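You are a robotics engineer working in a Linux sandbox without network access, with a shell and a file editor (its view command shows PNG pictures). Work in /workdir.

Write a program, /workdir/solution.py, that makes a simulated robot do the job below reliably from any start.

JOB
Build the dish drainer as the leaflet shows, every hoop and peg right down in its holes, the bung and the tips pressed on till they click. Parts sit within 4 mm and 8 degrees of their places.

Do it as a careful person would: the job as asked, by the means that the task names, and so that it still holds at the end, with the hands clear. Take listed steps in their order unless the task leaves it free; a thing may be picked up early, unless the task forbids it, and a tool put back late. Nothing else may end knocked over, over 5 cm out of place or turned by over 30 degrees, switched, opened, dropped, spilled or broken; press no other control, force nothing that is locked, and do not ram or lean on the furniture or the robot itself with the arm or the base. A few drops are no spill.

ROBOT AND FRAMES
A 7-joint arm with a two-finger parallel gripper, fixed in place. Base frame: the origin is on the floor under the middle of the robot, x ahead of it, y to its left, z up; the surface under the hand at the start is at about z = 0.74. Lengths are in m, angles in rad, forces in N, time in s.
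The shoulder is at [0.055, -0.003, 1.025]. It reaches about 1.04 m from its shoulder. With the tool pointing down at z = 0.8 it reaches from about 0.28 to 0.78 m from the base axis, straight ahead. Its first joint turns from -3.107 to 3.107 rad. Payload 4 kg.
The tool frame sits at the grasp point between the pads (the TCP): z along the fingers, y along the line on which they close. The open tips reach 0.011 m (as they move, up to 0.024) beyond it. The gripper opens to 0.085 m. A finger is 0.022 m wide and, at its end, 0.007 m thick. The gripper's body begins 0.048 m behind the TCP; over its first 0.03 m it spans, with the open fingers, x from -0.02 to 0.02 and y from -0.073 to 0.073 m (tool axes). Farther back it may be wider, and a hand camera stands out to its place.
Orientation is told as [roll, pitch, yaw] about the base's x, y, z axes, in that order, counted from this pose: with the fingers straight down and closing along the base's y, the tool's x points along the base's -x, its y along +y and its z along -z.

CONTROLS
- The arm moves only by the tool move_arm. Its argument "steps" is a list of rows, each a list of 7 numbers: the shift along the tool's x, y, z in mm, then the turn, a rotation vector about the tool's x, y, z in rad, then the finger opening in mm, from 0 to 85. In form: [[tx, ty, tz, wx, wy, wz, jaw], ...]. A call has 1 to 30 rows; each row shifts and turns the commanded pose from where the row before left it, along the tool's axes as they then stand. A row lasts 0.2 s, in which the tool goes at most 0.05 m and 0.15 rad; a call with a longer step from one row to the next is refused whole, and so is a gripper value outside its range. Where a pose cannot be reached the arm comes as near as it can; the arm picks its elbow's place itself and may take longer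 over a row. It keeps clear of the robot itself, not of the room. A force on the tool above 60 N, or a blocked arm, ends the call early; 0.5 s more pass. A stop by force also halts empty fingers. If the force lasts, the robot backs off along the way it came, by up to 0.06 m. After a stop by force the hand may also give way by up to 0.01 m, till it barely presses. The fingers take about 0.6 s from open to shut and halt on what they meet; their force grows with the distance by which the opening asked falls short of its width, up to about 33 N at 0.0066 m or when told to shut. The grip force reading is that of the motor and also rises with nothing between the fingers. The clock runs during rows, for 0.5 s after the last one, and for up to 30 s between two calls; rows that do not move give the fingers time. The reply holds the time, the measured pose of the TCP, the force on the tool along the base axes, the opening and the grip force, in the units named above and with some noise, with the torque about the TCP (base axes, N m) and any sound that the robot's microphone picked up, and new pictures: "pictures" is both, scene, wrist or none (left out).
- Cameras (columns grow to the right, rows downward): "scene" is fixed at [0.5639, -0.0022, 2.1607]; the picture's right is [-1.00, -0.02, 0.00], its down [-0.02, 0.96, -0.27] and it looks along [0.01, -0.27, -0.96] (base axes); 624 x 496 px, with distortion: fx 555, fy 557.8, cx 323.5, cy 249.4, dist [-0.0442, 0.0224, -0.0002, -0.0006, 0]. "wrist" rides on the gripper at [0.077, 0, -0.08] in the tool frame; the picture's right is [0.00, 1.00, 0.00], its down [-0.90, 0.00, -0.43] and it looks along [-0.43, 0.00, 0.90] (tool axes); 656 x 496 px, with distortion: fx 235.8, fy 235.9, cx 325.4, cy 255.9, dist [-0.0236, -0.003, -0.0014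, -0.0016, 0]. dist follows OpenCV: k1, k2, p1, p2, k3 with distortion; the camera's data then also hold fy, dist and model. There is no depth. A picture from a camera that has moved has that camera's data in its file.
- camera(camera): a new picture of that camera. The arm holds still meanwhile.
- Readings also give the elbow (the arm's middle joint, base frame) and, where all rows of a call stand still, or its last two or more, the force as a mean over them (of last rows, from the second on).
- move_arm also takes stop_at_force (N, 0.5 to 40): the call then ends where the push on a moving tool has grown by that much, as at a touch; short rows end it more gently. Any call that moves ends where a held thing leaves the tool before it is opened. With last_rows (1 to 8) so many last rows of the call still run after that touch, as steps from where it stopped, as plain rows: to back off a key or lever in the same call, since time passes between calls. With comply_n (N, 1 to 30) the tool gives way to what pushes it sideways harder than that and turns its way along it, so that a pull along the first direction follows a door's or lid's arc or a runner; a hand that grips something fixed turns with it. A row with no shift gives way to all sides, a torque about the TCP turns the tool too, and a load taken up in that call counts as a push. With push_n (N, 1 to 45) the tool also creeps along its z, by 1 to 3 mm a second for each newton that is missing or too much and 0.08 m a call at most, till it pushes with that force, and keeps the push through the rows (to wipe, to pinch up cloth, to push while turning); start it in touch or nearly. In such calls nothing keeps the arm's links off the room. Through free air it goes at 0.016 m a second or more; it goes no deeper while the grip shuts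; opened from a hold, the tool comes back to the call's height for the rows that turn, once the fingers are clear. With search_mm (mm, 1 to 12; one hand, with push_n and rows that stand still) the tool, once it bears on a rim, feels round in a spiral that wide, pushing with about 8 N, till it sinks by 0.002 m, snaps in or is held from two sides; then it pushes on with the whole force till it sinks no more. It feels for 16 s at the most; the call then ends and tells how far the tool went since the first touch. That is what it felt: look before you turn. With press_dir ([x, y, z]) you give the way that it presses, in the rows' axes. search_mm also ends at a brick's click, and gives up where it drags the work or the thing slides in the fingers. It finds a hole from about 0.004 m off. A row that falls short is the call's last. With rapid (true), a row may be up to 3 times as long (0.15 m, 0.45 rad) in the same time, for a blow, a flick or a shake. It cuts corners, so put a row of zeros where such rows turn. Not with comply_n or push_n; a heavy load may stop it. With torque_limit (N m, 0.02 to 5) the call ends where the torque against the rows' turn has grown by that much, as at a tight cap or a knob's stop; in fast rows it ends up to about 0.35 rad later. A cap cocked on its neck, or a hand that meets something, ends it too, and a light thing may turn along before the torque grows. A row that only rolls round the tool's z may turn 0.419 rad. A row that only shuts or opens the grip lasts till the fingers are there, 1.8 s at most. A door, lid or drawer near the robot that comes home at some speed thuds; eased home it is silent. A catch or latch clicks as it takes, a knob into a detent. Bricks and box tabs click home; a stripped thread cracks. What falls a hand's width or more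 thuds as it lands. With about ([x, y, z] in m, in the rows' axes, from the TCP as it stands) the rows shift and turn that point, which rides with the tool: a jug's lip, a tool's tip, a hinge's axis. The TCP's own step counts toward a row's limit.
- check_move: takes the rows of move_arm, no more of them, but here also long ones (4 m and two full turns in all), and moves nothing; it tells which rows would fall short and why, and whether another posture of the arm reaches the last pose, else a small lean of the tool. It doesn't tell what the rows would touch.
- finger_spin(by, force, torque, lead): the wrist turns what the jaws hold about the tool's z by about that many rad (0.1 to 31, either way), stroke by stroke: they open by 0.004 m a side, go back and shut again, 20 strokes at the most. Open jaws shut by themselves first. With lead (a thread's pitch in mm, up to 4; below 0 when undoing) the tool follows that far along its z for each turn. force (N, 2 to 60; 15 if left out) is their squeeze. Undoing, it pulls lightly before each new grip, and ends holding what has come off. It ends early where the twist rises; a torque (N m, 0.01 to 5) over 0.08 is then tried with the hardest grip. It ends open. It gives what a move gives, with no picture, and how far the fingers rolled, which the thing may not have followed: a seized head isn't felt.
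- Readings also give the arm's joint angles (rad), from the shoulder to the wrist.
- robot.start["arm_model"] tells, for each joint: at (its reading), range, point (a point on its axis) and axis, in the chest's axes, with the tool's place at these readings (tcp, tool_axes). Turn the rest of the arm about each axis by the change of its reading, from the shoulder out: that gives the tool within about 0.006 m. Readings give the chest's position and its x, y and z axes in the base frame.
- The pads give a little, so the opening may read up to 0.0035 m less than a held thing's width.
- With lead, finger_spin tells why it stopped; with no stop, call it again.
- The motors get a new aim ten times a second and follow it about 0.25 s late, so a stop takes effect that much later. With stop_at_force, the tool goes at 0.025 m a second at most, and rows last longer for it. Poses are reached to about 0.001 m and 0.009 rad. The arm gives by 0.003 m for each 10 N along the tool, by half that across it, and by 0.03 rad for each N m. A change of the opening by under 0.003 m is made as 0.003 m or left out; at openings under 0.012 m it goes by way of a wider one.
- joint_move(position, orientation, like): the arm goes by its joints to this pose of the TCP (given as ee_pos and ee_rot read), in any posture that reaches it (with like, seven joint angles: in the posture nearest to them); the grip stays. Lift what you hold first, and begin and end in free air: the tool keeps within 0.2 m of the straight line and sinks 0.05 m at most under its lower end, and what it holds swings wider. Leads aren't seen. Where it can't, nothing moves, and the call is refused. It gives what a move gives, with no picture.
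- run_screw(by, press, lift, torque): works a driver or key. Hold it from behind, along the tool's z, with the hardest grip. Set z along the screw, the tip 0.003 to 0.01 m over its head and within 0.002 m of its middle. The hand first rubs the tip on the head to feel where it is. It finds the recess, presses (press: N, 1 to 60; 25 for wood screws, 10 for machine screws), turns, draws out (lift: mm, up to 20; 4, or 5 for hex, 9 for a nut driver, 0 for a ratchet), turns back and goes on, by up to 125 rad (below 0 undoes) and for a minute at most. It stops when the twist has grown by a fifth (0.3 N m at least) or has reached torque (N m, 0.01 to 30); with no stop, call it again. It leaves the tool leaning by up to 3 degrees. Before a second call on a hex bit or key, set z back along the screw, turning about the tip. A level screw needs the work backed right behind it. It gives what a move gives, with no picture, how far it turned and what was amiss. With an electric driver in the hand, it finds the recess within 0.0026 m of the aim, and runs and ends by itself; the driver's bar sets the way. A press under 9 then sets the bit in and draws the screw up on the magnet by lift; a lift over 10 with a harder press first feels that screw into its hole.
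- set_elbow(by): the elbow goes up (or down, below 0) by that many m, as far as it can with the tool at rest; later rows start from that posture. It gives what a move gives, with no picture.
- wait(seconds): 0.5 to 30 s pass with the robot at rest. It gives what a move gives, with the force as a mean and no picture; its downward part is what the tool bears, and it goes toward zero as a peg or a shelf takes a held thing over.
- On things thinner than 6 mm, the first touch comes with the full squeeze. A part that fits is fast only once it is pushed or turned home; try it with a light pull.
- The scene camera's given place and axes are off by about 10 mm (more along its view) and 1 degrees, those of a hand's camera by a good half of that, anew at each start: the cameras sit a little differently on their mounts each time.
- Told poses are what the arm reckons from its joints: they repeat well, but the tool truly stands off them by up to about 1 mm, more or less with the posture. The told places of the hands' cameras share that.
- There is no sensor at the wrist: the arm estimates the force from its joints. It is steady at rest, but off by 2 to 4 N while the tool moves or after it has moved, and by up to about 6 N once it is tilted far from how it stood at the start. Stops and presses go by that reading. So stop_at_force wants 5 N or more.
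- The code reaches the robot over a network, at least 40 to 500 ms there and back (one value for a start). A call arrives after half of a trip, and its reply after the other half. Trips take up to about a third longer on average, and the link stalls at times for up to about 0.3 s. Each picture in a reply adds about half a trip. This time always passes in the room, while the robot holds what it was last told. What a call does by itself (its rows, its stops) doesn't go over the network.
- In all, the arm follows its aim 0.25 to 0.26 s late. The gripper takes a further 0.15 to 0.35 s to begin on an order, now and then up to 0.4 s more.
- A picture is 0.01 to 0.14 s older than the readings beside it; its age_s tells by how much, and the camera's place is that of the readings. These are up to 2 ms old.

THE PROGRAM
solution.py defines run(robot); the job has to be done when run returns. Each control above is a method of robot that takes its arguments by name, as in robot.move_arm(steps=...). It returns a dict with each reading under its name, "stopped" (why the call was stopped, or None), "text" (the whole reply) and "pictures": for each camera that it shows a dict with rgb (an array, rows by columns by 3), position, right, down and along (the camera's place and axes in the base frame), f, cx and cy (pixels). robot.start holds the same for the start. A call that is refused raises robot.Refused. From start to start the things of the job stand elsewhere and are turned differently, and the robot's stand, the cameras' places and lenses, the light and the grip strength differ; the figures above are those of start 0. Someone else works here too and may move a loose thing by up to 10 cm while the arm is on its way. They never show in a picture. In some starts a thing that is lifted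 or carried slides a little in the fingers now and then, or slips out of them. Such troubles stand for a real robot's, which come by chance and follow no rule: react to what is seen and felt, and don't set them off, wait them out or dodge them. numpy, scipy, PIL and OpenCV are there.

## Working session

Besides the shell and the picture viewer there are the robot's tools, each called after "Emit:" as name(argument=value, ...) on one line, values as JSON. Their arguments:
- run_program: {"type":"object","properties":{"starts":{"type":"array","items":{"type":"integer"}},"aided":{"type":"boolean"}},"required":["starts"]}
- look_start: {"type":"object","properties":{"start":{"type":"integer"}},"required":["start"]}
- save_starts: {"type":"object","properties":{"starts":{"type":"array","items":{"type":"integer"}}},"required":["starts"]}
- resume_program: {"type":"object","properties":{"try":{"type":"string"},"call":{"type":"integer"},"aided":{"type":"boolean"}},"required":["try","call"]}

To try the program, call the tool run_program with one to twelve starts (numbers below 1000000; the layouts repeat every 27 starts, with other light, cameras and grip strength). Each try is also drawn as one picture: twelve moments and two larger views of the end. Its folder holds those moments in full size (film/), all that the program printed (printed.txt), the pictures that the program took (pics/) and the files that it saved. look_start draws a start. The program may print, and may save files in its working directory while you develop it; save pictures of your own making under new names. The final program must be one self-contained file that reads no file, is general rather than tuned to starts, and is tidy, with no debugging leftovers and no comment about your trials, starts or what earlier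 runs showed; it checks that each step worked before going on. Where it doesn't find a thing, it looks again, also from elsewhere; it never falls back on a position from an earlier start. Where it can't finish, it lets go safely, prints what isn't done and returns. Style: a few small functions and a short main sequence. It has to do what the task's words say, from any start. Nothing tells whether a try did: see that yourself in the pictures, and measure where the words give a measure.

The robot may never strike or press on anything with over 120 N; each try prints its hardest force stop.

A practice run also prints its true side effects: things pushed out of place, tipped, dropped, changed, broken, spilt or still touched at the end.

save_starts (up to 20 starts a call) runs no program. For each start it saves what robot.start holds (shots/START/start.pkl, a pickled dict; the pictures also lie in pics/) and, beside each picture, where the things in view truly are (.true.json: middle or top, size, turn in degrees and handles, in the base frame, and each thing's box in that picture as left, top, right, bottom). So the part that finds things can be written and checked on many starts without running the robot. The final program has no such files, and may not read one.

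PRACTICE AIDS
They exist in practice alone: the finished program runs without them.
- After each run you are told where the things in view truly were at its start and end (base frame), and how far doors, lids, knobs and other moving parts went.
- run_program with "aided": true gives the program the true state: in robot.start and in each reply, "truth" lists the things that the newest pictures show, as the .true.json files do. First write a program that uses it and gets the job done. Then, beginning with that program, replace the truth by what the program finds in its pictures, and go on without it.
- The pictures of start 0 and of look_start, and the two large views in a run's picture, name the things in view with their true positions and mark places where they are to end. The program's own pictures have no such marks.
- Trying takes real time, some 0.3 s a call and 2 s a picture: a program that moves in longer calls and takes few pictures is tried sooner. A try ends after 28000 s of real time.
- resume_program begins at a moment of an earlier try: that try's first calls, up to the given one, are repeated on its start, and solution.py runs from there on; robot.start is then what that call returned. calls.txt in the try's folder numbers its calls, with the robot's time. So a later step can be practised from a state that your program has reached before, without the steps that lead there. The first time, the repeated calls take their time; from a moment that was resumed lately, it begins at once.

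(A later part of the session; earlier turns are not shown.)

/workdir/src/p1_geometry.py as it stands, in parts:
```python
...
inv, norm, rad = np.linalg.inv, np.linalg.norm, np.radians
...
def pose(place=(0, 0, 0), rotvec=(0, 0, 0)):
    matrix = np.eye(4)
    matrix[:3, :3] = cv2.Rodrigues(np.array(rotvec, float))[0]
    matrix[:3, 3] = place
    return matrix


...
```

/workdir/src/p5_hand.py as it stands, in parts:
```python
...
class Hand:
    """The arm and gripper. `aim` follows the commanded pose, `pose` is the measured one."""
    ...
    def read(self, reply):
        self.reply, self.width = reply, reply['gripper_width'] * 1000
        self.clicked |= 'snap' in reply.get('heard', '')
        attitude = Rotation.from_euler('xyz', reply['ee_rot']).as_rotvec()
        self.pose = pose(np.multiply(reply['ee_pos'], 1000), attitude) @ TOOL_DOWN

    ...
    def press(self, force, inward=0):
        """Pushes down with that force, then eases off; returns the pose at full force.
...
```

```bash
cd /workdir; cat src/p8*.py | head -420
```

```text
# ---------------------------------------------------------------- handling

FREE_SPOTS = [(x, -170, BOARD) for x in range(-180, 400, 60)] + [(-70, -30, 0), (20, -40, 0), (-60, 0, 0), (90, -35, 0)]
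EDGE_SPOTS = [(x, -198, BOARD) for x in range(-180, 400, 70)]
DROP = 2
# How a part may sit in the hand: its move since the grip, the spread and reaches of the fit, and the doubt.
HOLDS = [(shift(), (0.5, 0.3, 0.3, 1, 1, 0.5), (4, 3, 2, 2), 0),
         (shift(), (2, 0.3, 3, 1, 1, 0.5), (12, 8, 5, 3, 2, 2), 0.12),
         (shift(), (2, 0.3, 3, 2, 6, 0.5), (12, 8, 5, 3, 2, 2), 0.22)]
SLIDES = [(shift(x, 0, z) @ turn(x=roll), (2, 0.3, 3, 1, 1.5, 0.5), (5, 3, 2, 2))
          for x, z, roll in itertools.product((-5, 0, 5), (-6, 0, 6), (-1.5, 0, 1.5))]
AIMS = sorted(((3 * a + 1.5 * b, 2.6 * b) for a in range(-2, 3) for b in range(-2, 3) if abs(a + b) <= 2), key=norm)


def steady(tray, points):
    """Whether a part does not tip, should it jut out over an edge."""
    borne = ground(tray, points) >= ground(tray, points.mean(0))
    hull = cv2.convexHull(points[borne, :2].astype(np.float32))
    return borne.all() or cv2.pointPolygonTest(hull, points.mean(0)[:2], True) > 8


def resting_places(room, tray, part):
    """Poses, not used before, in which the part could be let go just over a free spot."""
    kind, spots = part.kind, FREE_SPOTS + EDGE_SPOTS * bool(part.kind.play)
    places = [tray @ shift(*spot) @ turn(z=spin) @ shift(z=DROP) @ rest
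              for spot in spots for rest in kind.rests[:2] for spin in kind.headings(rest, 30)]
    return [place for place in places if box_gap(kind.boxes, (inv(place) @ room.points).T) > MARGIN
            and room.gap(place, kind.boxes) > 1 and steady(tray, apply(place, kind.points))
            and not any(np.allclose(place, tried) for tried in part.tried_places)]


def plan(bench, part):
    """The first carry of the shortest way to the seat: (grip, start, goal, whether that is the seat), or None."""
    room, kind = bench.room(part), part.kind
    here, seat = Station(room, kind, part.pose), Station(room, kind, bench.seat_of(part))
    for grip in part.failed_grips:
        here.rated[grip] = (here.rate(grip)[0] - 2, *here.rate(grip)[1:])
    goals, stages = [seat], [Station(room, kind, place) for place in resting_places(room, bench.tray, part)]
    while goals:
        _, grip, goal = here.best_carry(goals)
        if grip:
            return grip, here, goal, goal is seat
        if all(here.rate(other)[0] <= UNFIT for other in kind.grips):
            break
        for stage in stages:
            stage.onward = Station(room, kind, shift(z=-DROP - 0.5) @ stage.likes[0]).best_carry(goals)[0]
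        goals = sorted((stage for stage in stages if stage.onward > UNFIT / 2), key=lambda stage: -stage.onward)[:12]
        stages = [stage for stage in stages if stage not in goals]
    return None


def stroke(room, part, heading, far):
    """The first and last pose of a clear push with the shut fingertips that moves the part that far, or None."""
    points, boxes, size = part.points(), hand_boxes(0), 2 * part.kind.middle[2] + 20
    frame = shift(*points.mean(0)[:2], points[:, 2].min()) @ turn(z=heading)
    heights = np.minimum(np.ptp(points[:, 2]) * np.array([0.3, 0.6]), (12, 20))
    for roll, height, pitch, spin in itertools.product((0, -25, 25), heights, (0, -20, 20, 35), (0, 90, 180, 270)):
        attitude = turn(roll, pitch) @ turn(z=spin) @ TOOL_DOWN @ shift(z=-finger_reach(0))
        height -= apply(attitude, corners(boxes[[0, 4]]))[:, 2].min()
        line = [frame @ shift(x, 0, height) @ attitude for x in np.arange(-size, size + far, 4)]
        first = next((i for i, tool in enumerate(line) if box_gap(boxes, apply(inv(tool), points)) < 6), 0)
        way = line[first:first + far // 4 + 2]
        if (first and box_gap(boxes[[0, 4]], apply(inv(way[0]), points)) < 7
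                and all(room.access(tool, 0, STAND_OFF) > 0.5 for tool in way[::2])):
            return way[0], way[-1]
    return None


def grip_count(room, kind, placed):
    station = Station(room, kind, placed)
    return sum(station.rate(grip)[0] > UNFIT for grip in kind.grips[::2])


def plan_push(bench, part):
    """The push after which the part offers the most grips: (the hand's first and last pose, the part's new pose)."""
    room, kind, to_tray = bench.room(part), part.kind, inv(bench.tray)

    def gap(placed):
        """How free the part lies, both from other things and from the table's edge."""
        return min(room.gap(shift(z=4) @ placed, kind.boxes), (to_tray @ placed)[1, 3] + 200, 3)

    best, most = None, grip_count(room, kind, part.pose)
    for heading, far in itertools.product(np.degrees(rotvec(bench.tray)[2]) + np.arange(0, 360, 22.5), (20, 48)):
        way = [shift(*apply(turn(z=heading), (x, 0, 0))) @ part.pose for x in between(0, far, 4)]
        untried = all(norm((way[-1] - tried)[:3, 3]) > 19 for tried in part.tried_places)
        push = untried and min(map(gap, way)) > gap(part.pose) - 2 and stroke(room, part, heading, far)
        count = push and grip_count(room, kind, way[-1])
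        if count and count > most:
            best, most = (*push, way[-1]), count
    if best is None:
        raise Trouble('there is no way to grip it')
    return best


def refit(bench, part, view):
    """Corrects a resting part's pose from one picture; returns whether it is there."""
    kind = part.kind
    play = lean(part.pose) < 10 and kind.play
    pivot = part.pose if play else shift(*apply(part.pose, kind.middle))
    spread = (1.3, 1.3, 0.3, *(play or (0.5, 0.5)), 1)
    seen, support = fit(kind, part.pose, pivot, spread, [view], bench.solids(part), (6, 4, 2.5, 2, 2))
    part.pose = seen if support > 0.25 else part.pose
    return support > 0.25


def in_place(bench, part, views):
    """Whether the part is seen at its pose, in these views or else from close by."""
    def shown(views):
        pivot = shift(*apply(part.pose, part.kind.middle))
        seen, support = fit(part.kind, part.pose, pivot, (2, 2, 1.5, 2, 2, 2), views, bench.solids(part))
        error = inv(pivot) @ seen @ inv(part.pose) @ pivot
        log('placed', desc(error, np.eye(4)), support)
        return support > 0.35 and norm(error[:3, 3]) < 4 and lean(error) < 8

    return shown(views) or shown(bench.look_closely(part))


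def at_seat(bench, part):
    """Whether the part stood in its seat when it was last seen."""
    ends = corners(part.kind.boxes)
    return any(np.abs(apply(part.pose @ spin, ends) - apply(bench.seat_of(part), ends)).max() < 4.5
               for spin in part.kind.spins)


def sight_seat(bench, part, view):
    """The seat as it is seen from the present posture. If the tray has slid, all that stands in it follows."""
    if part.base is not None:
        refit(bench, part.base, view)
        return bench.seat_of(part)
    tray, seat = bench.slide @ bench.tray, bench.seat_of(part)
    numbers, points = seen_holes(view, tray)
    weights = np.exp(-(norm(points - seat[:3, 3], axis=1) / 80) ** 2)
    error = shift(*weights @ (points - hole_points(tray)[numbers]) / (weights.sum() + 0.2))
    log('seat error', error[:2, 3], len(numbers), round(weights.sum(), 1))
    if norm(error[:3, 3]) > 2.5:
        bench.slide = error @ bench.slide
        for other in bench.parts:
            other.pose = error @ other.pose if other.done else other.pose
    return error @ seat


class Carry:
    """A part on its way, from the grip to the release. Its pose in the tool's frame: `gripped` at first, `held` now."""

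    def __init__(self, bench, part, grip):
        self.bench, self.hand, self.part, self.grip = bench, bench.hand, part, grip
        self.gripped, self.held, self.support = None, None, 0

    def take(self, start):
        """Grips the part and lifts it clear."""
        hand, part, grip = self.hand, self.part, self.grip
        _, part.pose, opening = start.rate(grip)
        self.bench.travel(part.pose @ grip.tool @ shift(z=-STAND_OFF), opening=opening)
        if not refit(self.bench, part, hand.look()):
            raise Trouble('it is no longer there')
        tool = part.pose @ grip.tool
        hand.move(tool @ shift(z=-STAND_OFF))
        if hand.move(tool, 4, stop_at_force=9):
            raise Trouble('the fingers met something')
        if grip.grazes:
            hand.move(hand.aim @ shift(*hand.aim[2, :3] * (-6, 0, -6)), 0.7, stop_at_force=5)
        x, _, z = (inv(hand.pose) @ tool)[:3, 3]
        hand.open_to(0)
        if not self.holds():
            raise Trouble('the fingers missed it')
        self.held = self.gripped = shift(x, 0, z) @ inv(grip.tool)
        if hand.move(shift(z=self.lift()) @ hand.aim, 4, stop_at_force=15):
            raise Trouble('it did not come up')

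    def lift(self):
        return 25 if self.part.rack is None else max(50, self.part.kind.entry + 12)

    def holds(self):
        return -5 < self.hand.width - self.grip.width < 3

    def carrier(self, view):
        """The tool's frame at a view, narrowed as far as the grip squashes a hollow rubber tip."""
        squash = min(1, (view.opening + 0.8) / self.grip.width) if self.part.kind is TIP else 1
        return view.tool @ np.diag([1, squash, 1, 1])

    def measure(self, views, holds):
        """Finds how the part sits in the hand; returns whether that is as it was gripped."""
        pivot, solids = shift(*self.grip.spot), self.bench.solids(self.part)
        fits = [(*fit(self.part.kind, pivot @ move @ inv(pivot) @ self.gripped, pivot, spread, views, solids,
                      reaches, self.carrier), doubt) for move, spread, reaches, doubt in holds]
        self.held, self.support, doubt = max(fits, key=lambda found: found[1] - found[2])
        log('held', self.held[:3, 3] - self.gripped[:3, 3], np.degrees(rotvec(self.held @ inv(self.gripped))), round(self.support, 2), doubt)
        return doubt == 0 and self.support > 0.35

    def show(self, placed, thorough=False):
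        """Carries the part next to that pose and measures it there, from more sides if in doubt; returns a picture."""
        views = []
        for tool in self.poses_round(placed @ inv(self.gripped)):
            self.bench.travel(tool, self.part, self.gripped)
            views.append(self.hand.look())
            if not thorough and len(views) == 1 and self.measure(views, HOLDS):
                return views[0]
        self.measure(views, HOLDS + [(*slide, 0.03 if self.part.kind.play else 0.12) for slide in SLIDES])
        if not self.holds() or self.support < 0.2:
            raise Trouble('it does not sit right in the hand')
        return views[0]

    def poses_round(self, tool):
        """Up to three clear poses near `tool`; in the first, if there is room, the part does not hide its seat."""
        room, boxes, (x, y) = self.bench.room(self.part), hand_boxes(self.hand.width), tool[:2, 1]

        def gap(other):
            return min(room.gap(other, boxes), room.gap(other @ self.gripped, self.part.kind.boxes))

        def moved(along, side, up):
            return shift(side * x - along * y, side * y + along * x, up) @ tool

        side = max((22, -22), key=lambda side: gap(moved(0, side, 0)) if wrist_joints(moved(0, side, 0)) else UNFIT)
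        others = [moved(0, side, 0), moved(16, side / 2, 15), moved(-16, side / 2, 15), moved(0, -side, 0)]
        return [other for other in others if wrist_joints(other) and gap(other) > 5][:2] + [tool]

    def gauge(self, goal):
        """Presses a tip that stays high: it clicks, or else it stands on top of its peg, which tells how it is held."""
        tool = self.hand.press(16, inward=0.2)
        log('gauged', [0, 0, round(float((tool @ self.held - goal)[2, 3]), 1)], 'lean')
        self.held, self.gripped = (inv(tool) @ shift(z=TIP.entry - (tool @ held - goal)[2, 3]) @ tool @ held
                                   for held in (self.held, self.gripped))

    def enters(self, goal, first):
        """Lowers the part as far as it goes with a light push; returns whether its hole has caught it."""
        hand, kind = self.hand, self.part.kind
        hand.move(shift(z=kind.snap - 7) @ goal @ inv(self.held), 3, stop_at_force=8)
        log('touch', desc(inv(goal) @ hand.pose @ self.held, np.eye(4)))
        height = (hand.pose @ self.held - goal)[2, 3]
        if height > kind.snap + 2 and (height < kind.caught or not kind.play) and self.holds():
            height = (hand.press(10) @ self.held - goal)[2, 3]
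            log('pressed', [0, 0, round(float(height), 1)], 'lean')
        if kind is TIP and first and height >= kind.caught and self.holds() and not hand.clicked:
            self.gauge(goal)
        if not self.holds():
            raise Trouble('it slipped out')
        if kind.snap:  # any lower, and it has met nothing
            return hand.clicked or kind.snap - 3 <= height < kind.caught
        return height < kind.caught

    def insert(self, goal, aims):
        """Tries the part at these offsets from the goal, lifting it between them; returns whether it is in."""
        hand = self.hand
        for aim in aims:
            hover = shift(*aim, self.part.kind.entry + 12) @ goal @ inv(self.held)
            hand.move(hover, 10)
            if self.enters(shift(*aim) @ goal, aim == aims[0]):
                return True
            hand.move(shift(z=(hover - hand.aim)[2, 3]) @ hand.aim, 4, stop_at_force=15)
        return False

    def put_in(self, goal):
        """Takes the part to its seat and sets it in, looking again and feeling farther round if it does not enter."""
        bench, hand, part, kind = self.bench, self.hand, self.part, self.part.kind
        spin = inv(bench.seat_of(part)) @ goal
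        for tries in (1, 7, 19):
            goal = sight_seat(bench, part, self.show(shift(z=kind.entry + 12) @ goal, tries > 1)) @ spin
            if self.insert(goal, AIMS[:tries]):
                if kind is BUNG and lean(self.held) > 145:
                    hand.press(24, inward=0.2)
                    log('pushed', desc(inv(goal) @ hand.pose @ self.held, np.eye(4)))
                return self.release(shift(z=kind.snap * (not hand.clicked)) @ bench.seat_of(part) @ spin)
        raise Trouble('it does not go in')

    def set_down(self, goal):
        self.show(shift(z=12) @ goal)
        self.hand.move(shift(z=12) @ goal @ inv(self.held), 10)
        self.lower(goal)

    def lower(self, goal):
        self.hand.move(shift(z=3) @ goal @ inv(self.held), 4, stop_at_force=8)
        self.hand.move(shift(z=-6) @ goal @ inv(self.held), 1, stop_at_force=5)
        self.release(self.hand.pose @ self.held)

    def release(self, placed):
        self.part.pose, self.held = placed, None
        if self.hand.jaw == 0:
            self.hand.open_to(max(self.hand.width, self.grip.width) + 8)
        self.hand.move(self.hand.aim @ shift(z=-STAND_OFF), 8, stop_at_force=15)

    def break_off(self):
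        """Puts the part back if it is still held, and draws the open hand away."""
        back = self.part.pose
        if self.held is None or self.hand.width < 2:
            return self.release(back)
        with contextlib.suppress(Trouble):
            self.bench.travel(shift(z=self.lift()) @ back @ inv(self.held), self.part, self.held)
            if self.part.kind.play and self.insert(back, AIMS):
                return self.release(back)
        self.lower(back)


def nudge(bench, part):
    """Pushes a part that cannot be gripped where it lies into the open."""
    hand = bench.hand
    first, last, moved = plan_push(bench, part)
    part.tried_places.append(moved)
    log('NUDGE', desc(part.pose), '->', desc(moved), 'tool', desc(first @ TOOL_DOWN))
    bench.travel(shift(z=STAND_OFF) @ first, opening=0)
    if not hand.move(first, 4, stop_at_force=9):
        hand.move(last, 2, stop_at_force=8)
        part.pose = moved
    hand.move(shift(z=STAND_OFF) @ hand.aim, 8, stop_at_force=15)


def carry_over(bench, part, grip, start, goal, seats):
    """Carries the part from one station to another, which is its seat if `seats`."""
    carry = Carry(bench, part, grip)
    try:
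        carry.take(start)
        part.tried_places.append(goal.likes[0])
        (carry.put_in if seats else carry.set_down)(goal.rate(grip)[1])
    except Trouble:
        part.failed_grips.append(grip)
        carry.break_off()
        raise


def carry_on(bench, part):
    """Takes the part one move nearer to its seat; returns whether it is in it."""
    planned = plan(bench, part)
    if planned is None:
        nudge(bench, part)
        return False
    carry_over(bench, part, *planned)
    return planned[-1]


def set_aside(bench, part, later):
    """Carries a loose part to a near spot where it will be easy to grip in the room `later`."""
    bench.locate(part)
    room, kind = bench.room(part), part.kind
    places = sorted(resting_places(room, bench.tray, part), key=lambda place: norm((place - part.pose)[:3, 3]))
    goals = (Station(room, kind, place) for place in places if grip_count(later, kind, place) > 25)
    here = Station(room, kind, part.pose)
    _, grip, goal = here.best_carry(list(itertools.islice(goals, 20)))
    log('PLAN tip aside', desc(part.pose), grip and desc(goal.likes[0]), grip and grip.spot)
    if grip:
        carry_over(bench, part, grip, here, goal, False)


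def clear_tips(bench):
    """Sets aside the tips that could hardly be gripped where they are, once all the pegs stand."""
    for tip in (part for part in bench.parts if part.kind is TIP and part.pose is not None):
        others = [copy.copy(part) for part in bench.parts if part is not tip]
        for part in others:
            part.pose = bench.seat_of(part) if part.kind is PEG else part.pose
        later = Room(bench.tray, others)
        if grip_count(later, TIP, tip.pose) < min(6, grip_count(bench.room(tip), TIP, tip.pose)):
            with contextlib.suppress(Trouble):
                set_aside(bench, tip, later)


def click_home(bench, part):
    """Presses the part down with the shut fingertips until it clicks."""
    hand, seat = bench.hand, Station(bench.room(part), part.kind, part.pose)
    pusher = max(part.kind.pushers, key=lambda grip: seat.rate(grip)[0])
    if seat.rate(pusher)[0] == UNFIT:
        raise Trouble('there is no way to press it')
    tool = seat.rate(pusher)[1] @ pusher.tool
    bench.travel(shift(z=15) @ tool, opening=0)
    hand.move(shift(z=-10) @ tool, 3, stop_at_force=8)
    log('pusher touch', desc(inv(part.pose) @ hand.pose @ inv(tool) @ part.pose, np.eye(4)))
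    for force in (27, 38):
        if not hand.clicked:
            hand.press(force, inward=0.2)
            log('pushed', desc(inv(part.pose) @ hand.pose @ inv(tool) @ part.pose, np.eye(4)))
    hand.move(shift(z=15) @ tool, 8)
    part.pose = shift(z=-part.kind.snap * hand.clicked) @ part.pose


def seen_upright(bench, part, views, lead):
    """Measures how a seated hoop leans; returns whether upright fits the views best by `lead`, and how well."""
    seat, solids = bench.seat_of(part), bench.solids(part)
    fits = [fit(part.kind, seat @ turn(x=angle), seat, (1, 0.5, 0.3, 1, 0.3, 0.5), views, solids, (3, 2, 2))
            for angle in (-4, -2, 0, 2, 4)]
    part.pose, support = max(fits, key=lambda found: found[1])
    log('sway', round(np.degrees(rotvec(inv(seat) @ part.pose))[0], 1), np.round([found[1] for found in fits], 2).tolist())
    return lean(part.pose) < 1 and all(support - other >= lead for placed, other in fits if lean(placed) > 1), support


def stand_upright(bench, part, views):
    """Rights a hoop that leans in its holes, guiding its top between the loose fingers; returns the last views."""
    hand, kind = bench.hand, part.kind
    if kind.paint is not chrome or seen_upright(bench, part, views, 0.15)[0]:
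        return views
    for _ in range(8):
        views = bench.look_closely(part)
        upright, support = seen_upright(bench, part, views, 0)
        if upright or support < 0.35:
            break
        leaning = Station(bench.room(part), kind, part.pose)
        grip = max(kind.grips, key=lambda grip: leaning.rate(grip)[0] - grip.cost)
        score, like, opening = leaning.rate(grip)
        if score == UNFIT:
            break
        tool = like @ grip.tool
        way = (bench.seat_of(part) @ inv(part.pose) @ tool - tool)[:3, 3]
        past, centred = (shift(*way * (1 + more / norm(way))) @ tool for more in (2, 0))
        log('RIGHTING', way, desc(tool @ TOOL_DOWN), opening, grip.spot)
        bench.travel(tool @ shift(z=-STAND_OFF), opening=opening)
        if not hand.move(tool, 4, stop_at_force=9):
            hand.open_to(grip.width + 3)
            hand.follow(glide(hand.aim, past, 0.5) + [past] * 4 + glide(past, centred, 0.5), stop_at_force=9)
            hand.open_to(grip.width + 8)
        hand.move(hand.aim @ shift(z=-STAND_OFF), 4, stop_at_force=15)
    return views


def assemble(bench, part):
    """Gets one part into its seat, finding it anew after each set-down or mishap."""
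    hand, mishaps = bench.hand, 0
    hand.clicked = part.done = False
    for attempt in range(16):
        try:
            if part.rack is None:
                bench.locate(part)
            elif attempt:
```

```bash
cd /workdir; sed -n 420,440p src/p8*.py; cat src/p9*.py; cat src/p5*.py; cat tmp/t69.py; ls runs | tail -15
```

```text
            elif attempt:
                bench.recover(part)
            if (part.kind.snap or not at_seat(bench, part)) and not carry_on(bench, part):
                continue
            if not in_place(bench, part, stand_upright(bench, part, [hand.look()])):
                raise Trouble('it is not seen in its seat')
            if part.kind is TIP and not hand.clicked:
                click_home(bench, part)
            part.done = not part.kind.snap
        except Trouble as trouble:
            log('MISHAP', trouble)
            print(f'Setback with a {part.kind.name}: {trouble}')
            mishaps += 1
            if mishaps > 5:
                raise
            if part.kind is TIP and not hand.clicked:
                assemble(bench, part.base)
        if part.done or (part.kind.snap and hand.clicked):
            part.done = True
            return
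    raise Trouble('it does not come to its seat')


def inspect(bench):
    """Looks over the drainer from above, and takes back `done` from parts that are not in their seats."""
    log('=== PART 18 inspect')
    views = bench.look_from(bench.viewpoints(apply(bench.tray, HOLES * (1, 1, 4)), 3, (280, 330), pitches=(-25, -10)))
    for part in bench.parts:
        part.done = in_place(bench, part, stand_upright(bench, part, views))


def run(robot):
    bench = Bench(robot)
    try:
        bench.find_tray()
        bench.survey()
        for part in bench.parts:
            if part.kind is PEG:
                clear_tips(bench)
            assemble(bench, part)
        inspect(bench)
    except Trouble as trouble:
        print('Stopped:', trouble)
    bench.withdraw()
    missing = [part.kind.name for part in bench.parts if not part.done]
    print('Not done: ' + ', '.join(missing) if missing else 'The drainer is built.')

# ---------------------------------------------------------------- the arm

SHOULDER = np.array([55, -3, 1025])
UPPER_ARM, FOREARM, WRIST = 421, 314, 310
NEAREST, FARTHEST = 285, 716


def wrist_offset(tool):
    return tool[:3, 3] - WRIST * tool[:3, 2] - SHOULDER


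def wrist_joints(tool, roll=2.6):
    """The last two joint angles with the elbow up, or None out of comfortable reach."""
    offset = wrist_offset(tool)
    distance, out = norm(offset), norm(offset[:2])
    if not NEAREST <= distance <= FARTHEST or out < 150:
        return None
    dip = np.arccos((distance ** 2 + FOREARM ** 2 - UPPER_ARM ** 2) / (2 * distance * FOREARM))
    slope = np.arctan2(offset[2], out) - dip
    forearm, under = np.array([(*offset[:2] / out * np.cos(angle), np.sin(angle))
                               for angle in (slope, slope - np.pi / 2)]) @ tool[:3, :3]
    bend, twist = np.arccos(np.clip(forearm[2], -1, 1)), np.arctan2(-forearm[1], forearm[0])
    return (bend, twist) if 0.25 < bend < 1.95 and abs(twist) < roll and under[2] > -0.3 * np.sin(bend) else None


def within_reach(tool):
    """The pose, moved level towards or away from the shoulder as far as the arm needs."""
    offset = wrist_offset(tool)
    low, high = np.sqrt(np.maximum(np.array([NEAREST + 2, FARTHEST - 2]) ** 2 - offset[2] ** 2, 160 ** 2))
    out = norm(offset[:2])
    return shift(*offset[:2] * (np.clip(out, low, high) / out - 1)) @ tool


def heading_and_tilt(tool):
    """Splits an attitude into a turn about the upright and a tilt (a level rotation vector)."""
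    axis = np.cross((0, 0, -1), tool[:3, 2])
    tilt = axis / max(norm(axis), 1e-9) * rad(lean(tool @ TOOL_DOWN))
    return rotvec(pose(rotvec=-tilt) @ tool @ TOOL_DOWN)[2], tilt


def glide(start, goal, step=30, long_way=False):
    """Poses in a straight line from start to goal, each within one row of the last."""
    (h0, t0), (h1, t1) = heading_and_tilt(start), heading_and_tilt(goal)
    spin = (h1 - h0 + np.pi) % (2 * np.pi) - np.pi
    spin -= long_way * np.sign(spin) * 2 * np.pi
    line = goal[:3, 3] - start[:3, 3]
    count = int(max(norm(line) / step, (abs(spin) + norm(t1 - t0)) / 0.13)) + 1
    return [pose(start[:3, 3] + s * line, t0 + s * (t1 - t0)) @ pose(rotvec=(0, 0, h0 + s * spin)) @ TOOL_DOWN
            for s in np.arange(1, count + 1) / count]


class Hand:
    """The arm and gripper. `aim` follows the commanded pose, `pose` is the measured one."""

    def __init__(self, robot):
        self.robot, self.jaw, self.mount, self.white, self.clicked = robot, 85, np.eye(4), 180, False
        self.read(robot.start)
        self.aim, self.view = self.pose, View(robot.start['pictures']['wrist'], self.pose)

    def read(self, reply):
        self.reply, self.width = reply, reply['gripper_width'] * 1000
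        self.clicked |= 'snap' in reply.get('heard', '')
        attitude = Rotation.from_euler('xyz', reply['ee_rot']).as_rotvec()
        self.pose = pose(np.multiply(reply['ee_pos'], 1000), attitude) @ TOOL_DOWN

    def call(self, control, **arguments):
        try:
            self.read(getattr(self.robot, control)(**arguments))
        except self.robot.Refused as refusal:
            raise Trouble(refusal) from None

    def follow(self, poses, jaws=None, **options):
        """Goes through the poses; returns why the arm stopped early, or None."""
        jaws = jaws or [self.jaw] * len(poses)
        self.jaw = jaws[-1]
        for first in range(0, len(poses), 30):
            chain = [self.aim] + poses[first:first + 30]
            steps = [inv(a) @ b for a, b in zip(chain, chain[1:])]
            rows = [[*map(float, step[:3, 3]), *map(float, rotvec(step)), float(jaw)]
                    for step, jaw in zip(steps, jaws[first:])]
            self.call('move_arm', steps=rows, **options)
            self.track(chain[-1])
            if self.reply['stopped']:
                return self.reply['stopped']
        return None

    def track(self, asked):
        """Estimates the commanded pose, round which the arm hunts a little."""
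        miss = inv(asked) @ self.pose
        gain = 1 if norm(miss[:3, 3]) > 1.3 else 0.2
        self.aim = asked @ pose(miss[:3, 3] * gain, rotvec(miss) * gain)

    def move(self, goal, step=30, **options):
        return self.follow(glide(self.aim, goal, step), **options)

    def press(self, force, inward=0):
        """Pushes down with that force, then eases off; returns the pose at full force.

        A slant `inward` makes up for the arm's outward give.
        """
        out = (self.pose[:3, 3] - SHOULDER) * (1, 1, 0)
        down = (-(inward * out / norm(out) + (0, 0, 1)) @ self.aim[:3, :3]).tolist()
        self.follow([self.aim] * 10, push_n=force, press_dir=down)
        deepest = self.pose
        self.follow([self.aim] * 7, push_n=3, press_dir=down)
        return deepest

    def open_to(self, opening):
        self.jaw = min(opening, 85)
        self.follow([self.aim])

    def look(self):
        self.call('wait', seconds=0.5)
        picture = self.robot.camera(camera='wrist')['pictures']['wrist']
        self.view = View(picture, self.pose, self.width, self.mount, self.white)
        return self.view

    def unwind(self):
        """Rolls the last joint to the middle of its range."""
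        roll = self.reply['joint angles'][6]
        self.follow([self.aim @ pose(rotvec=(0, 0, angle)) for angle in between(0, roll, 0.13)])

    def raise_elbow(self):
        if abs(self.reply['joint angles'][2]) > 0.6:
            self.call('set_elbow', by=0.15)
            self.track(self.aim)

import sys,json,glob,numpy as np
d=f'/workdir/runs/{sys.argv[1]}'; a,b=int(sys.argv[2]),int(sys.argv[3]); T=np.array([float(x) for x in sys.argv[4:6]])
calls=[l.split() for l in open(d+'/calls.txt')]
pics=sorted(glob.glob(d+'/pics/*_wrist.json'))[1:]
pic=dict(zip([int(c[0]) for c in calls if c[3]=='camera'],pics))
s=np.sqrt(.5); R=np.array([[-s,-s],[s,-s]])
line=''
for c in calls[a-1:b]:
    n=int(c[0]); k=c[3]
    if k=='camera':
        j=json.load(open(pic[n])); p=np.array(j['position'])*1000
        print(line,f'[{n}] pic',pic[n].split('/')[-1][:3],(R@(p[:2]-T)).round().astype(int).tolist(),round(p[2]-774)); line=''
    elif k!='wait': line+=f' {k[0]}{float(c[1])-float(calls[n-2][1]):.1f}'
053_start4019
054_start4012
055_start4012
056_start5400
056_start5401
056_start5404
056_start5408
056_start5410
056_start5412
056_start5415
056_start5416
056_start5419
056_start5423
056_start5424
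056_start5425
```

```bash
cd /workdir; d=$(ls -d runs/056*5412*); echo $d; ls $d; sed -n 395,425p $d/calls.txt | cut -c1-260; cat $d/printed.txt | cut -c1-200
```

```text
runs/056_start5412
calls.txt
film
film.png
pics
printed.txt
solution.py
395 822.8 s wait
396 822.8 s camera
397 823.6 s move_arm
398 825.8 s move_arm
399 827.4 s move_arm
400 829.3 s move_arm
401 834.0 s move_arm
402 835.0 s wait
403 835.1 s camera
404 836.4 s move_arm
405 838.5 s move_arm
406 841.1 s move_arm
407 843.1 s move_arm
408 845.6 s move_arm
409 847.6 s move_arm
410 849.2 s move_arm
411 851.0 s move_arm
412 852.0 s wait
413 852.1 s camera
414 853.9 s move_arm
415 859.2 s move_arm
416 861.2 s move_arm
417 862.7 s move_arm
418 863.8 s move_arm
419 865.7 s move_arm
420 866.8 s wait
421 866.8 s camera
422 874.6 s move_arm
423 877.3 s move_arm
424 878.4 s wait
425 878.5 s camera
Setback with a tip: the arm fell short
Setback with a peg: it is not seen in its seat
The drainer is built.
```

```bash
cd /workdir; cat src/dev_run.py | head -120; echo ------; cat src/dev_base.py | head -60; echo -----; cat src/build.py; grep -n "TIP\b" src/p2_kit.py | head -20
```

```text
import traceback, glob, sys
RESUME = None
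STOP = 99
exec(open('/workdir/src/dev_cfg.txt').read())
_assemble = assemble
def assemble(b, p):
    i = b.parts.index(p)
    if sys._getframe(1).f_code.co_name == 'assemble': log('CHECK BASE'); return _assemble(b, p)
    if p.done: return
    if i >= STOP: raise Trouble('dev stop')
    dump(f's{i:02d}'); log('=== PART', i, p.kind.name)
    try: _assemble(b, p)
    except Exception as e:
        log('TROUBLE', e, traceback.format_exc()); b.hand.look(); dump(); raise
    logtruth(p.kind.name.split()[-1]); dump()
_find_tray, _survey = Bench.find_tray, Bench.survey
def find_tray(b):
    if not STATE.get('resumed'):
        _find_tray(b); log('tray', desc(b.tray, np.eye(4)), 'mount', b.hand.mount[:3,3], np.degrees(rotvec(b.hand.mount)), b.hand.white); return
    st = pickle.load(open(glob.glob(f'/workdir/runs/{RESUME[0]:03d}_start{RESUME[2]}')[0] + f'/s{RESUME[1]:02d}.pkl', 'rb'))
    b.tray, b.hand.mount, b.hand.white, b.hand.jaw = st['tray'], st['mount'], st['white'], round(b.hand.width)
    b.slide = st.get('slide', b.slide)
    b.hand.view.mount(st['mount'])
    STATE['calls'] = st['calls'] + 1
    for p, (T, d) in zip(b.parts, st['parts']): p.pose, p.done = T, d
    STATE['skip'] = True
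def survey(b):
    if not STATE.pop('skip', False): log('SURVEY'); _survey(b)
Bench.find_tray, Bench.survey = find_tray, survey
_run = run
def run(robot):
    if RESUME and robot.start['time_s'] > 0:
        STATE['resumed'] = True
        robot.start['pictures'] = robot.camera(camera='wrist')['pictures']
    try: _run(robot)
    except Exception as e:
        log('CRASH', traceback.format_exc()); print('CRASH', repr(e))
------
import pickle, time
np.set_printoptions(precision=1, suppress=True, linewidth=200)
LOG = open('log.txt', 'w')
STATE = {'n': 0, 'calls': 0, 'bench': None}
def log(*a):
    print(f"[{STATE['calls']}]", *a, file=LOG, flush=True)
def desc(T, tray=None):
    if T is None: return 'None'
    tray = STATE['bench'].tray if tray is None else tray
    L = inv(tray) @ T if tray is not None else T
    return f"{np.round(L[:3,3],1)} lean {lean(L):.1f} dir {np.degrees(np.arctan2(L[1,2],L[0,2])):.0f} spin {np.degrees(np.arctan2(-L[0,1],L[1,1])):.1f}"
class Spy:
    def __init__(s, r): s.r = r; s.start = r.start; s.Refused = r.Refused
    def __getattr__(s, name):
        f = getattr(s.r, name)
        def call(**kw):
            out = f(**kw); STATE['calls'] += 1; STATE['last'] = out
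            if name == 'camera': STATE['truth'] = out.get('truth')
            if name not in ('camera', 'wait') or 'heard' in out:
                known = ('time_s','ee_pos','ee_rot','ft_force','wrist_torque','gripper_width','grip_force','joint angles','elbow','chest ','joints allow','mean force')
                lines = [l for l in out['text'].split('\n') if not l.startswith(known)]
                b = STATE['bench']; p = np.multiply(out['ee_pos'], 1000)
                if b is not None and b.tray is not None: p = apply(inv(b.tray), p)
                log('  ', name, len(kw.get('steps', [])), {k: v for k, v in kw.items() if k not in ('steps', 'press_dir')} or '', 't', out['time_s'], p, 'F', out['ft_force'], 'w', round(out['gripper_width']*1000, 1), 'j', np.round(out['joint angles'], 1), lines or '')
            return out
        return call
_look = Hand.look
def look(self):
    v = _look(self); STATE['n'] += 1; v.n = STATE['n']; b = STATE['bench']
    d = dict(v.__dict__); d['rgb'] = np.round(v.rgb * self.white).astype(np.uint8); d['white'] = self.white; d['mountc'] = self.mount
    d['tray'] = b.tray; d['parts'] = [(p.kind.name, p.pose, p.done) for p in b.parts]; d['truth'] = STATE['last'].get('truth')
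    d['rgb'] = cv2.imencode('.png', d['rgb'])[1]
    pickle.dump(d, open(f"v{v.n:03d}.pkl", 'wb')); log('   look', v.n)
    return v
Hand.look = look
_identify = identify
def identify(kind, point, views, tray, solids):
    t = time.time(); out = _identify(kind, point, views, tray, solids)
    log('identify', kind.name, apply(inv(tray), point), [v.n for v in views], '->', desc(out[0]), round(out[1], 2), f'{time.time()-t:.1f}s'); return out
_init = Bench.__init__
def init(self, robot):
    STATE['bench'] = self; _init(self, Spy(robot))
Bench.__init__ = init
def dump(name='state'):
    b = STATE['bench']
    pickle.dump(dict(tray=b.tray, slide=b.slide, mount=b.hand.mount, white=b.hand.white, parts=[(p.pose, p.done) for p in b.parts], calls=STATE['calls']), open(name + '.pkl', 'wb'))

_fit = fit
DEPTH = [0]
def fit(kind, prior, pivot, spread, views, solids, reaches=(6, 4, 2.5, 2), carried=False):
    out = _fit(kind, prior, pivot, spread, views, solids, reaches, carried)
    if not DEPTH[0] and spread[4] != 1.5:
        d = inv(pivot) @ out[0] @ inv(prior) @ pivot
        log('fit', kind.name, 'carried' if carried else desc(out[0]), [v.n for v in views], 'moved', d[:3, 3], np.degrees(rotvec(d)), 'support', round(out[1], 2))
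        pickle.dump(dict(kind=kind.name, prior=prior, pivot=pivot, spread=spread, carried=bool(carried), out=out, views=[v.n for v in views]), open(f"f{views[-1].n:03d}_{kind.name.replace(' ', '')}{'_c%d%d' % (spread[0], spread[4]) if carried else ''}.pkl", 'wb'))
    return out
_identify2 = identify
def identify(*a):
    DEPTH[0] += 1
    try: return _identify2(*a)
-----
import sys,glob,re
code=''.join(open(f).read() for f in sorted(glob.glob('/workdir/src/p[0-9]*.py')))
if __name__=='__main__':
    extra=''.join(open('/workdir/src/'+f).read() for f in sys.argv[1:])
    if not extra: code=re.sub(r'(?m)^ +log\(.*\n','',code)
    open('/workdir/solution.py','w').write(code.rstrip('\n')+'\n'+('\n\n'+extra if extra else ''))
155:TIP = Kind('tip', [lathe((8.8, 0), (8.8, 13), (8.2, 16), (6.5, 18.5), (4, 20.2), (1, 20.8))], TEAL,
181:            *[Part(TIP, shift(z=110), base=peg) for peg in pegs]]
```

```bash
cd /workdir; cat src/p2_kit.py
```

```text
# ---------------------------------------------------------------- the kit
# The tray's frame: origin in the middle of its top, x along it to the right, y away from the robot.

TRAY_HEIGHT = 774
BOARD, TABLE = -24, -34
TABLE_END = 600  # in x; a wall stands right behind it
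HOLES = np.array([(30, 72, 22), (-135, 72, 10), (-5, 72, 10)]
                 + [(-145 + 30 * i, y, 10) for y in (15, -75) for i in range(6)]
                 + [(x, y, 16) for y in (-5, -75) for x in (65, 140)], float)  # x, y, diameter
FIXTURES = np.array([
    [(-900, -265, -80), (TABLE_END, 500, TABLE)], [(-400, -228, -80), (400, 124, BOARD)],
    [(-170, -105, -80), (170, 105, 0)],  # tray, then its four rims
    [(-170, -105, -80), (170, -100, 4)], [(-170, 100, -80), (170, 105, 4)],
    [(-170, -105, -80), (-165, 105, 4)], [(165, -105, -80), (170, 105, 4)],
    [(-369, 24, -80), (-211, 48, 21)], [(-388, -146, -80), (-196, -32, 17)],  # hoop racks
    [(203, -69, -80), (381, -39, 16)], [(333, 13, -80), (359, 79, 4)],  # peg and divider racks
    [(115, -175, -80), (145, -145, -8)],  # bung holder
], float)
LEAFLET = shift(0, 115, TABLE) @ turn(x=-30), np.array([[(-330, 0, 0), (270, 1, 300)]])  # its frame and box
TOOL_DOWN = turn(y=180)
CAMERA_PLACE = (77, 0, -80)  # in the tool's frame


def finger_reach(opening):
    """How far the fingertips stand beyond the TCP."""
    return 11 + 0.93 * (np.sqrt(57.2 ** 2 - (opening / 2 - 4.9) ** 2) - 43.1)


def hand_boxes(opening):
    """The hand as boxes in the tool's frame: the fingers tightly, the rest with a margin."""
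    half, tip = opening / 2, finger_reach(opening)
    finger = [(11, half, half + 7.5, tip - 38, tip), (11, half, half + 14.5, tip - 45, tip - 7),
              (20, half, half + 35, tip - 62, tip - 39), (20, half / 2, min(half + 50, 77), tip - 82, tip - 62)]
    boxes = [[(-x, y0, z0), (x, y1, z1)] for x, y0, y1, z0, z1 in finger]
    boxes += [[(-x, -y1, z0), (x, -y0, z1)] for x, y0, y1, z0, z1 in finger]
    boxes += [[(-22, -30, -90), (22, 30, -46)], [(-22, -75, -95), (22, 75, -56)], [(-40, -42, -110), (40, 42, -62)],
              [(-66, -26, -126), (-30, 26, -76)], [(-50, -50, -340), (50, 50, -98)],
              [(40, -20, -128), (109, 20, -66)], [(40, -50, -175), (90, 50, -120)]]
    return np.array(boxes, float)


class Grip:
    """A way to hold a part at `point`, which then lies `side` off the pads' middle and `depth` in from the tips."""

    def __init__(self, point, width, attitude, side, depth):
        self.width, self.spot = width, (side, 0, finger_reach(width) - depth)
        self.tool = shift(*point) @ attitude @ TOOL_DOWN @ inv(shift(*self.spot))  # in the part's frame
        self.cost = max(0, 8 - min(depth, 11 - abs(side))) / 2 + abs(side) / 20 + abs(point[0]) / 20
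        self.grazes = depth < 3  # the fingertips go down to the ground


def grips(point, width, pitches, spots, rolls=(0,), spins=(0,)):
    return [Grip(point, width, turn(z=spin) @ turn(x=roll) @ turn(y=pitch), *spot)
            for spin, pitch, roll, spot in itertools.product(spins, pitches, rolls, spots)]


class Kind:
    """A kind of part: convex pieces in a frame with the origin at its foot and z up as it is fitted.

    It slides `entry` into its seat, is surely in its hole from `caught` on, and goes the last `snap` with a click.
    It looks alike at all its `spins`. A slender one, standing in holes, may lean by `play` degrees about its x and y.
    `paint` tests for its colour; `contrast`, if there is one to rely on, is how the colour changes at its edge.
    """

    def __init__(self, name, pieces, looks, holds, entry, rests, caught=6, snap=0, spins=(0, 180), play=None):
        self.name, self.pieces, (self.paint, self.contrast) = name, pieces, looks
        self.entry, self.caught, self.snap, self.play = entry, caught, snap, play
        self.spins = [turn(z=spin) for spin in spins]
        self.points = np.vstack(pieces)
        self.boxes = np.array([(piece.min(0), piece.max(0)) for piece in pieces])
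        self.middle = np.array([0, 0, self.points[:, 2].max() / 2])
        self.grips = [g for g in holds if box_gap(hand_boxes(g.width + 3), apply(inv(g.tool), self.points)) > 0.9]
        self.pushers = grips(2 * self.middle, 0, range(-20, 21, 5), [(0, 0)])
        self.rests = [self.resting(rest) for rest in rests]

    def resting(self, attitude):
        """The pose with this attitude on the plane z = 0, with the middle over the origin."""
        centred = attitude @ shift(*-self.middle)
        return shift(z=-apply(centred, self.points)[:, 2].min()) @ centred

    def headings(self, rest, step):
        """The turns about the upright that make a difference to a resting pose."""
        return range(0, 1 if len(self.spins) > 2 and not lying(rest) else 360, step)


def hoop(name, span, height):
    bend = [(span - 20 + 20 * np.cos(a), 0, height - 23 + 20 * np.sin(a)) for a in rad([0, 30, 60, 90])]
    side = [(span, 0, 0)] + bend
    path = side + [(-x, y, z) for x, y, z in side[::-1]]
    holds = grips((0, 0, height - 3), 6, range(-30, 31, 15), DEEP, rolls=range(-40, 41, 10))
    holds += grips((0, 0, height - 3), 6, [0], ENDS, rolls=range(-90, 91, 15))
    for share in (0.62, 0.35):
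        leg, spins = (span, 0, share * height), (75, 90, 105, 255, 270, 285)
        holds += grips(leg, 6, STEEP + [-110, 110, -125, 125], CORNERS, spins=spins)
        holds += grips(leg, 6, (90, -90), ENDS, spins=spins)
    return Kind(name, [rod(a, b, 3) for a, b in zip(path, path[1:])], CHROME, holds, entry=17, rests=[turn(x=90)],
                play=(1.5, 0.3))


def thin(planes, size):
    """How far each pixel of a picture stands out from the usual colour round it."""
    rgb = np.dstack(planes)
    usual = cv2.medianBlur(np.clip(rgb * 180, 0, 255).astype(np.uint8), size) / 180
    return np.clip(norm(np.log((rgb + 0.1) / (usual + 0.1)), axis=-1) / 0.12 - 0.5, 0, 1)


def chrome(red, green, blue):
    return thin((red, green, blue), 25) * np.clip(3 - 10 * (red - blue) / (red + 0.05), 0, 1)


def beech(red, green, blue):
    warm = np.clip(10 * (red - blue) / (red + 0.05) - 2, 0, 1)
    return thin((red, green, blue), 41) * warm * np.clip((green / (red + 0.01) - 0.72) / 0.05, 0, 1)


def teal(red, green, blue):
    return np.clip((green - red) / (green + 0.08) / 0.2 - 0.5, 0, 1)


def dark(red, green, blue):
    dim = np.clip((0.42 - green + 3 * np.maximum(blue - red, 0)) / 0.12, 0, 1)
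    return dim * np.clip((blue + 0.03) / (red + 0.03) / 0.15 - 4.6, 0, 1) * (1 - teal(red, green, blue))


CHROME, BEECH, TEAL, DARK = (chrome, None), (beech, None), (teal, (-1, 1, 0)), (dark, (-1, -0.2, 0.2))
ROUND, SLANTS = range(0, 360, 15), list(range(-30, 31, 10))
STEEP, ACROSS, INVERTED = ([sign * pitch for pitch in pitches for sign in (1, -1)]
                           for pitches in ((35, 45, 55), (75, 90, 105), (125, 135, 145, 165, 180)))
DEEP, ENDS = [(0, 12)], [(0, 1.5), (0, 4), (0, 7)]
CORNERS = [(side * (11 - depth), depth) for depth in (1, 2.5, 6) for side in (-1, 1)]
SHALLOW = [(side * (11 - depth), depth) for depth in (3, 4, 5, 7) for side in (-1, 0, 1)] + [(0, 10)]

TALL_HOOP, PLATE_HOOP = hoop('tall hoop', 65, 144), hoop('plate hoop', 45, 99)
PEG = Kind('peg', [lathe((5, 0), (6, 1), (6, 108)), lathe((4, 108), (4, 119), (3, 120))], BEECH,
           grips((0, 0, 98), 12, SLANTS, DEEP)
           + [grip for height in (85, 60, 30) for grip in grips((0, 0, height), 12, STEEP + ACROSS, CORNERS + ENDS)],
           entry=17, rests=[turn(x=90)], spins=ROUND, play=(1, 1))
DIVIDER = Kind('divider', [block((-1.5, -23, 0), (1.5, 23, 88)), block((-4, -14, 88), (4, 14, 106))], TEAL,
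               [grip for height, depth in ((99, 10), (99, 7), (99, 4), (103, 3))
                for grip in grips((0, 0, height), 8, range(-40, 41, 5), [(0, depth)], spins=[90])]
               + [grip for height, width in ((98, 28), (65, 46), (30, 46))
                  for grip in grips((0, 0, height), width, SLANTS + STEEP + ACROSS, CORNERS + ENDS)],
               entry=86, caught=10, rests=[turn(y=88.4)], play=(0.3, 3))
CUP = Kind('cup', [np.vstack([lathe((3, 0), (3, 90))[::2] + (x, y, 0) for x in (-34, 34) for y in (-23, 23)]
                             + [block((-34, -26, 0), (34, 26, 90), 9), block((-37, -23, 0), (37, 23, 90), 9)])], DARK,
           [grip for height, depth in ((76, 12), (83, 7)) for width, spin in ((54, 0), (76, 90))
            for grip in grips((0, 0, height), width, SLANTS + STEEP, [(0, depth)], spins=[spin])],
           entry=17, caught=10, rests=[turn()])
BUNG = Kind('bung', [lathe((8, 0), (8.9, 1), (8.9, 16)), lathe((13.6, 16), (14, 17.5), (13.6, 19.2)),
                     lathe((6, 19), (6, 28)), lathe((6, 27), (7.9, 31), (7.9, 37), (6, 39.3))], DARK,
            grips((0, 0, 33), 16, SLANTS + STEEP + ACROSS, SHALLOW) + grips((0, 0, 6), 18, ACROSS, SHALLOW)
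            + grips((0, 0, 18), 28, ACROSS, [(0, 7)]) + grips((0, 0, 19.5), 39, [0], SHALLOW, rolls=(90, -90)),
            entry=18, caught=10, snap=6, rests=[turn(), turn(y=90), turn(y=72), turn(y=108)], spins=ROUND)
TIP = Kind('tip', [lathe((8.8, 0), (8.8, 13), (8.2, 16), (6.5, 18.5), (4, 20.2), (1, 20.8))], TEAL,
           grips((0, 0, 8), 18, [-15, 15] + SLANTS + STEEP + ACROSS + INVERTED, SHALLOW)
           + grips((0, 0, 10.4), 21, [0], SHALLOW, rolls=(90, -90)),
           entry=10, caught=7.5, snap=5, rests=[turn(), turn(y=90), turn(y=135), turn(y=180)], spins=ROUND)


class Part:
    """One part. It belongs at `seat` on the part `base`, or else on the tray, and is packed at `rack`."""

    def __init__(self, kind, seat, rack=None, base=None):
        self.kind, self.seat, self.rack, self.base = kind, seat, rack, base
        self.pose, self.done, self.tried_places, self.failed_grips = None, False, [], []

    def points(self):
        return apply(self.pose, self.kind.points)


def leaflet_steps():
    """The parts in the leaflet's order; among equals, so that none is carried over another."""
    cup = Part(CUP, shift(115, 62, -17))
    hoops = [Part(PLATE_HOOP, shift(5 - 30 * i, -30, -17) @ turn(z=90), shift(-212 - 32 * i, -90, -20) @ turn(z=90))
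             for i in range(6)]
    pegs = [Part(PEG, shift(x, y, -17), shift(223 + 46 * i, -54, -20))
            for i, (x, y) in enumerate([(65, -5), (65, -75), (140, -5), (140, -75)])]
    return [Part(BUNG, shift(30, 72, -18)), cup, Part(DIVIDER, shift(z=4), shift(345, 46, -20), cup),
            Part(TALL_HOOP, shift(-70, 72, -17), shift(-290, 35, -20)), *hoops, *pegs,
            *[Part(TIP, shift(z=110), base=peg) for peg in pegs]]
```

```bash
cd /workdir; cat > src/dev_probe.py <<'EOF'
def log(*a): pass
def run(robot):
    np.set_printoptions(precision=1, suppress=True, linewidth=200)
    robot.start['pictures'] = robot.camera(camera='wrist')['pictures']
    hand = Hand(robot); hand.jaw = 0
    def tell(tag):
        r = robot.camera(camera='wrist')
        near = [t for t in r.get('truth', []) if ('tip' in t['name'] or 'peg' in t['name'])]
        p = hand.pose[:3, 3]
        out = []
        for t in near:
            c = np.multiply(t.get('middle', t.get('top')), 1000)
            if norm((c - p)[:2]) < 35: out.append((t['name'], c.round(1).tolist()))
        print(tag, p, 'F', hand.reply['ft_force'], 'w', round(hand.width, 1), hand.clicked, out)
    print(robot.start['text'][:900])
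    print('axes', np.round(hand.pose[:3, :3], 2).tolist())
    tell('start')
    for f in (16, 19, 22, 26):
        deep = hand.press(f, inward=0.2)
        print('deep', f, deep[:3, 3])
        tell('after')
        if hand.clicked: break
EOF
python3 src/build.py dev_probe.py; python3 - <<'EOF'
import json,glob
f=sorted(glob.glob('/workdir/shots/*/pics/*wrist*.true.json')+glob.glob('/workdir/shots/*/pics/*scene*.true.json'))[0]
print(f); print(open(f).read()[:700])
EOF
```

```text
/workdir/shots/0/pics/000_scene.true.json
{"time_s": 0.0, "things": [{"name": "plate hoop", "centre": [0.752, -0.141, 0.803], "size": [0.006, 0.098, 0.099], "yaw": -135.0, "tilt": 0, "foot_top_z": [0.754, 0.853], "box": [239, 335, 269, 366]}, {"name": "plate hoop", "centre": [0.729, -0.163, 0.803], "size": [0.006, 0.098, 0.099], "yaw": -135.0, "tilt": 0, "foot_top_z": [0.754, 0.853], "box": [248, 326, 279, 357]}, {"name": "plate hoop", "centre": [0.706, -0.186, 0.803], "size": [0.006, 0.098, 0.099], "yaw": -135.0, "tilt": 0, "foot_top_z": [0.754, 0.853], "box": [258, 317, 288, 348]}, {"name": "plate hoop", "centre": [0.684, -0.209, 0.803], "size": [0.006, 0.098, 0.099], "yaw": -135.0, "tilt": 0, "foot_top_z": [0.754, 0.853], "box": 
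```

```bash
cd /workdir; sed -i "s/c = np.multiply(t.get('middle', t.get('top')), 1000)/c = np.multiply(t['centre'], 1000)/; s/out.append((t\['name'\], c.round(1).tolist()))/out.append((t['name'], c.round(1).tolist(), t.get('tilt'), t.get('foot_top_z')))/" src/dev_probe.py; python3 src/build.py dev_probe.py; tail -25 solution.py
```

```text
    print('Not done: ' + ', '.join(missing) if missing else 'The drainer is built.')


def log(*a): pass
def run(robot):
    np.set_printoptions(precision=1, suppress=True, linewidth=200)
    robot.start['pictures'] = robot.camera(camera='wrist')['pictures']
    hand = Hand(robot); hand.jaw = 0
    def tell(tag):
        r = robot.camera(camera='wrist')
        near = [t for t in r.get('truth', []) if ('tip' in t['name'] or 'peg' in t['name'])]
        p = hand.pose[:3, 3]
        out = []
        for t in near:
            c = np.multiply(t['centre'], 1000)
            if norm((c - p)[:2]) < 35: out.append((t['name'], c.round(1).tolist(), t.get('tilt'), t.get('foot_top_z')))
        print(tag, p, 'F', hand.reply['ft_force'], 'w', round(hand.width, 1), hand.clicked, out)
    print(robot.start['text'][:900])
    print('axes', np.round(hand.pose[:3, :3], 2).tolist())
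    tell('start')
    for f in (16, 19, 22, 26):
        deep = hand.press(f, inward=0.2)
        print('deep', f, deep[:3, 3])
        tell('after')
        if hand.clicked: break
```

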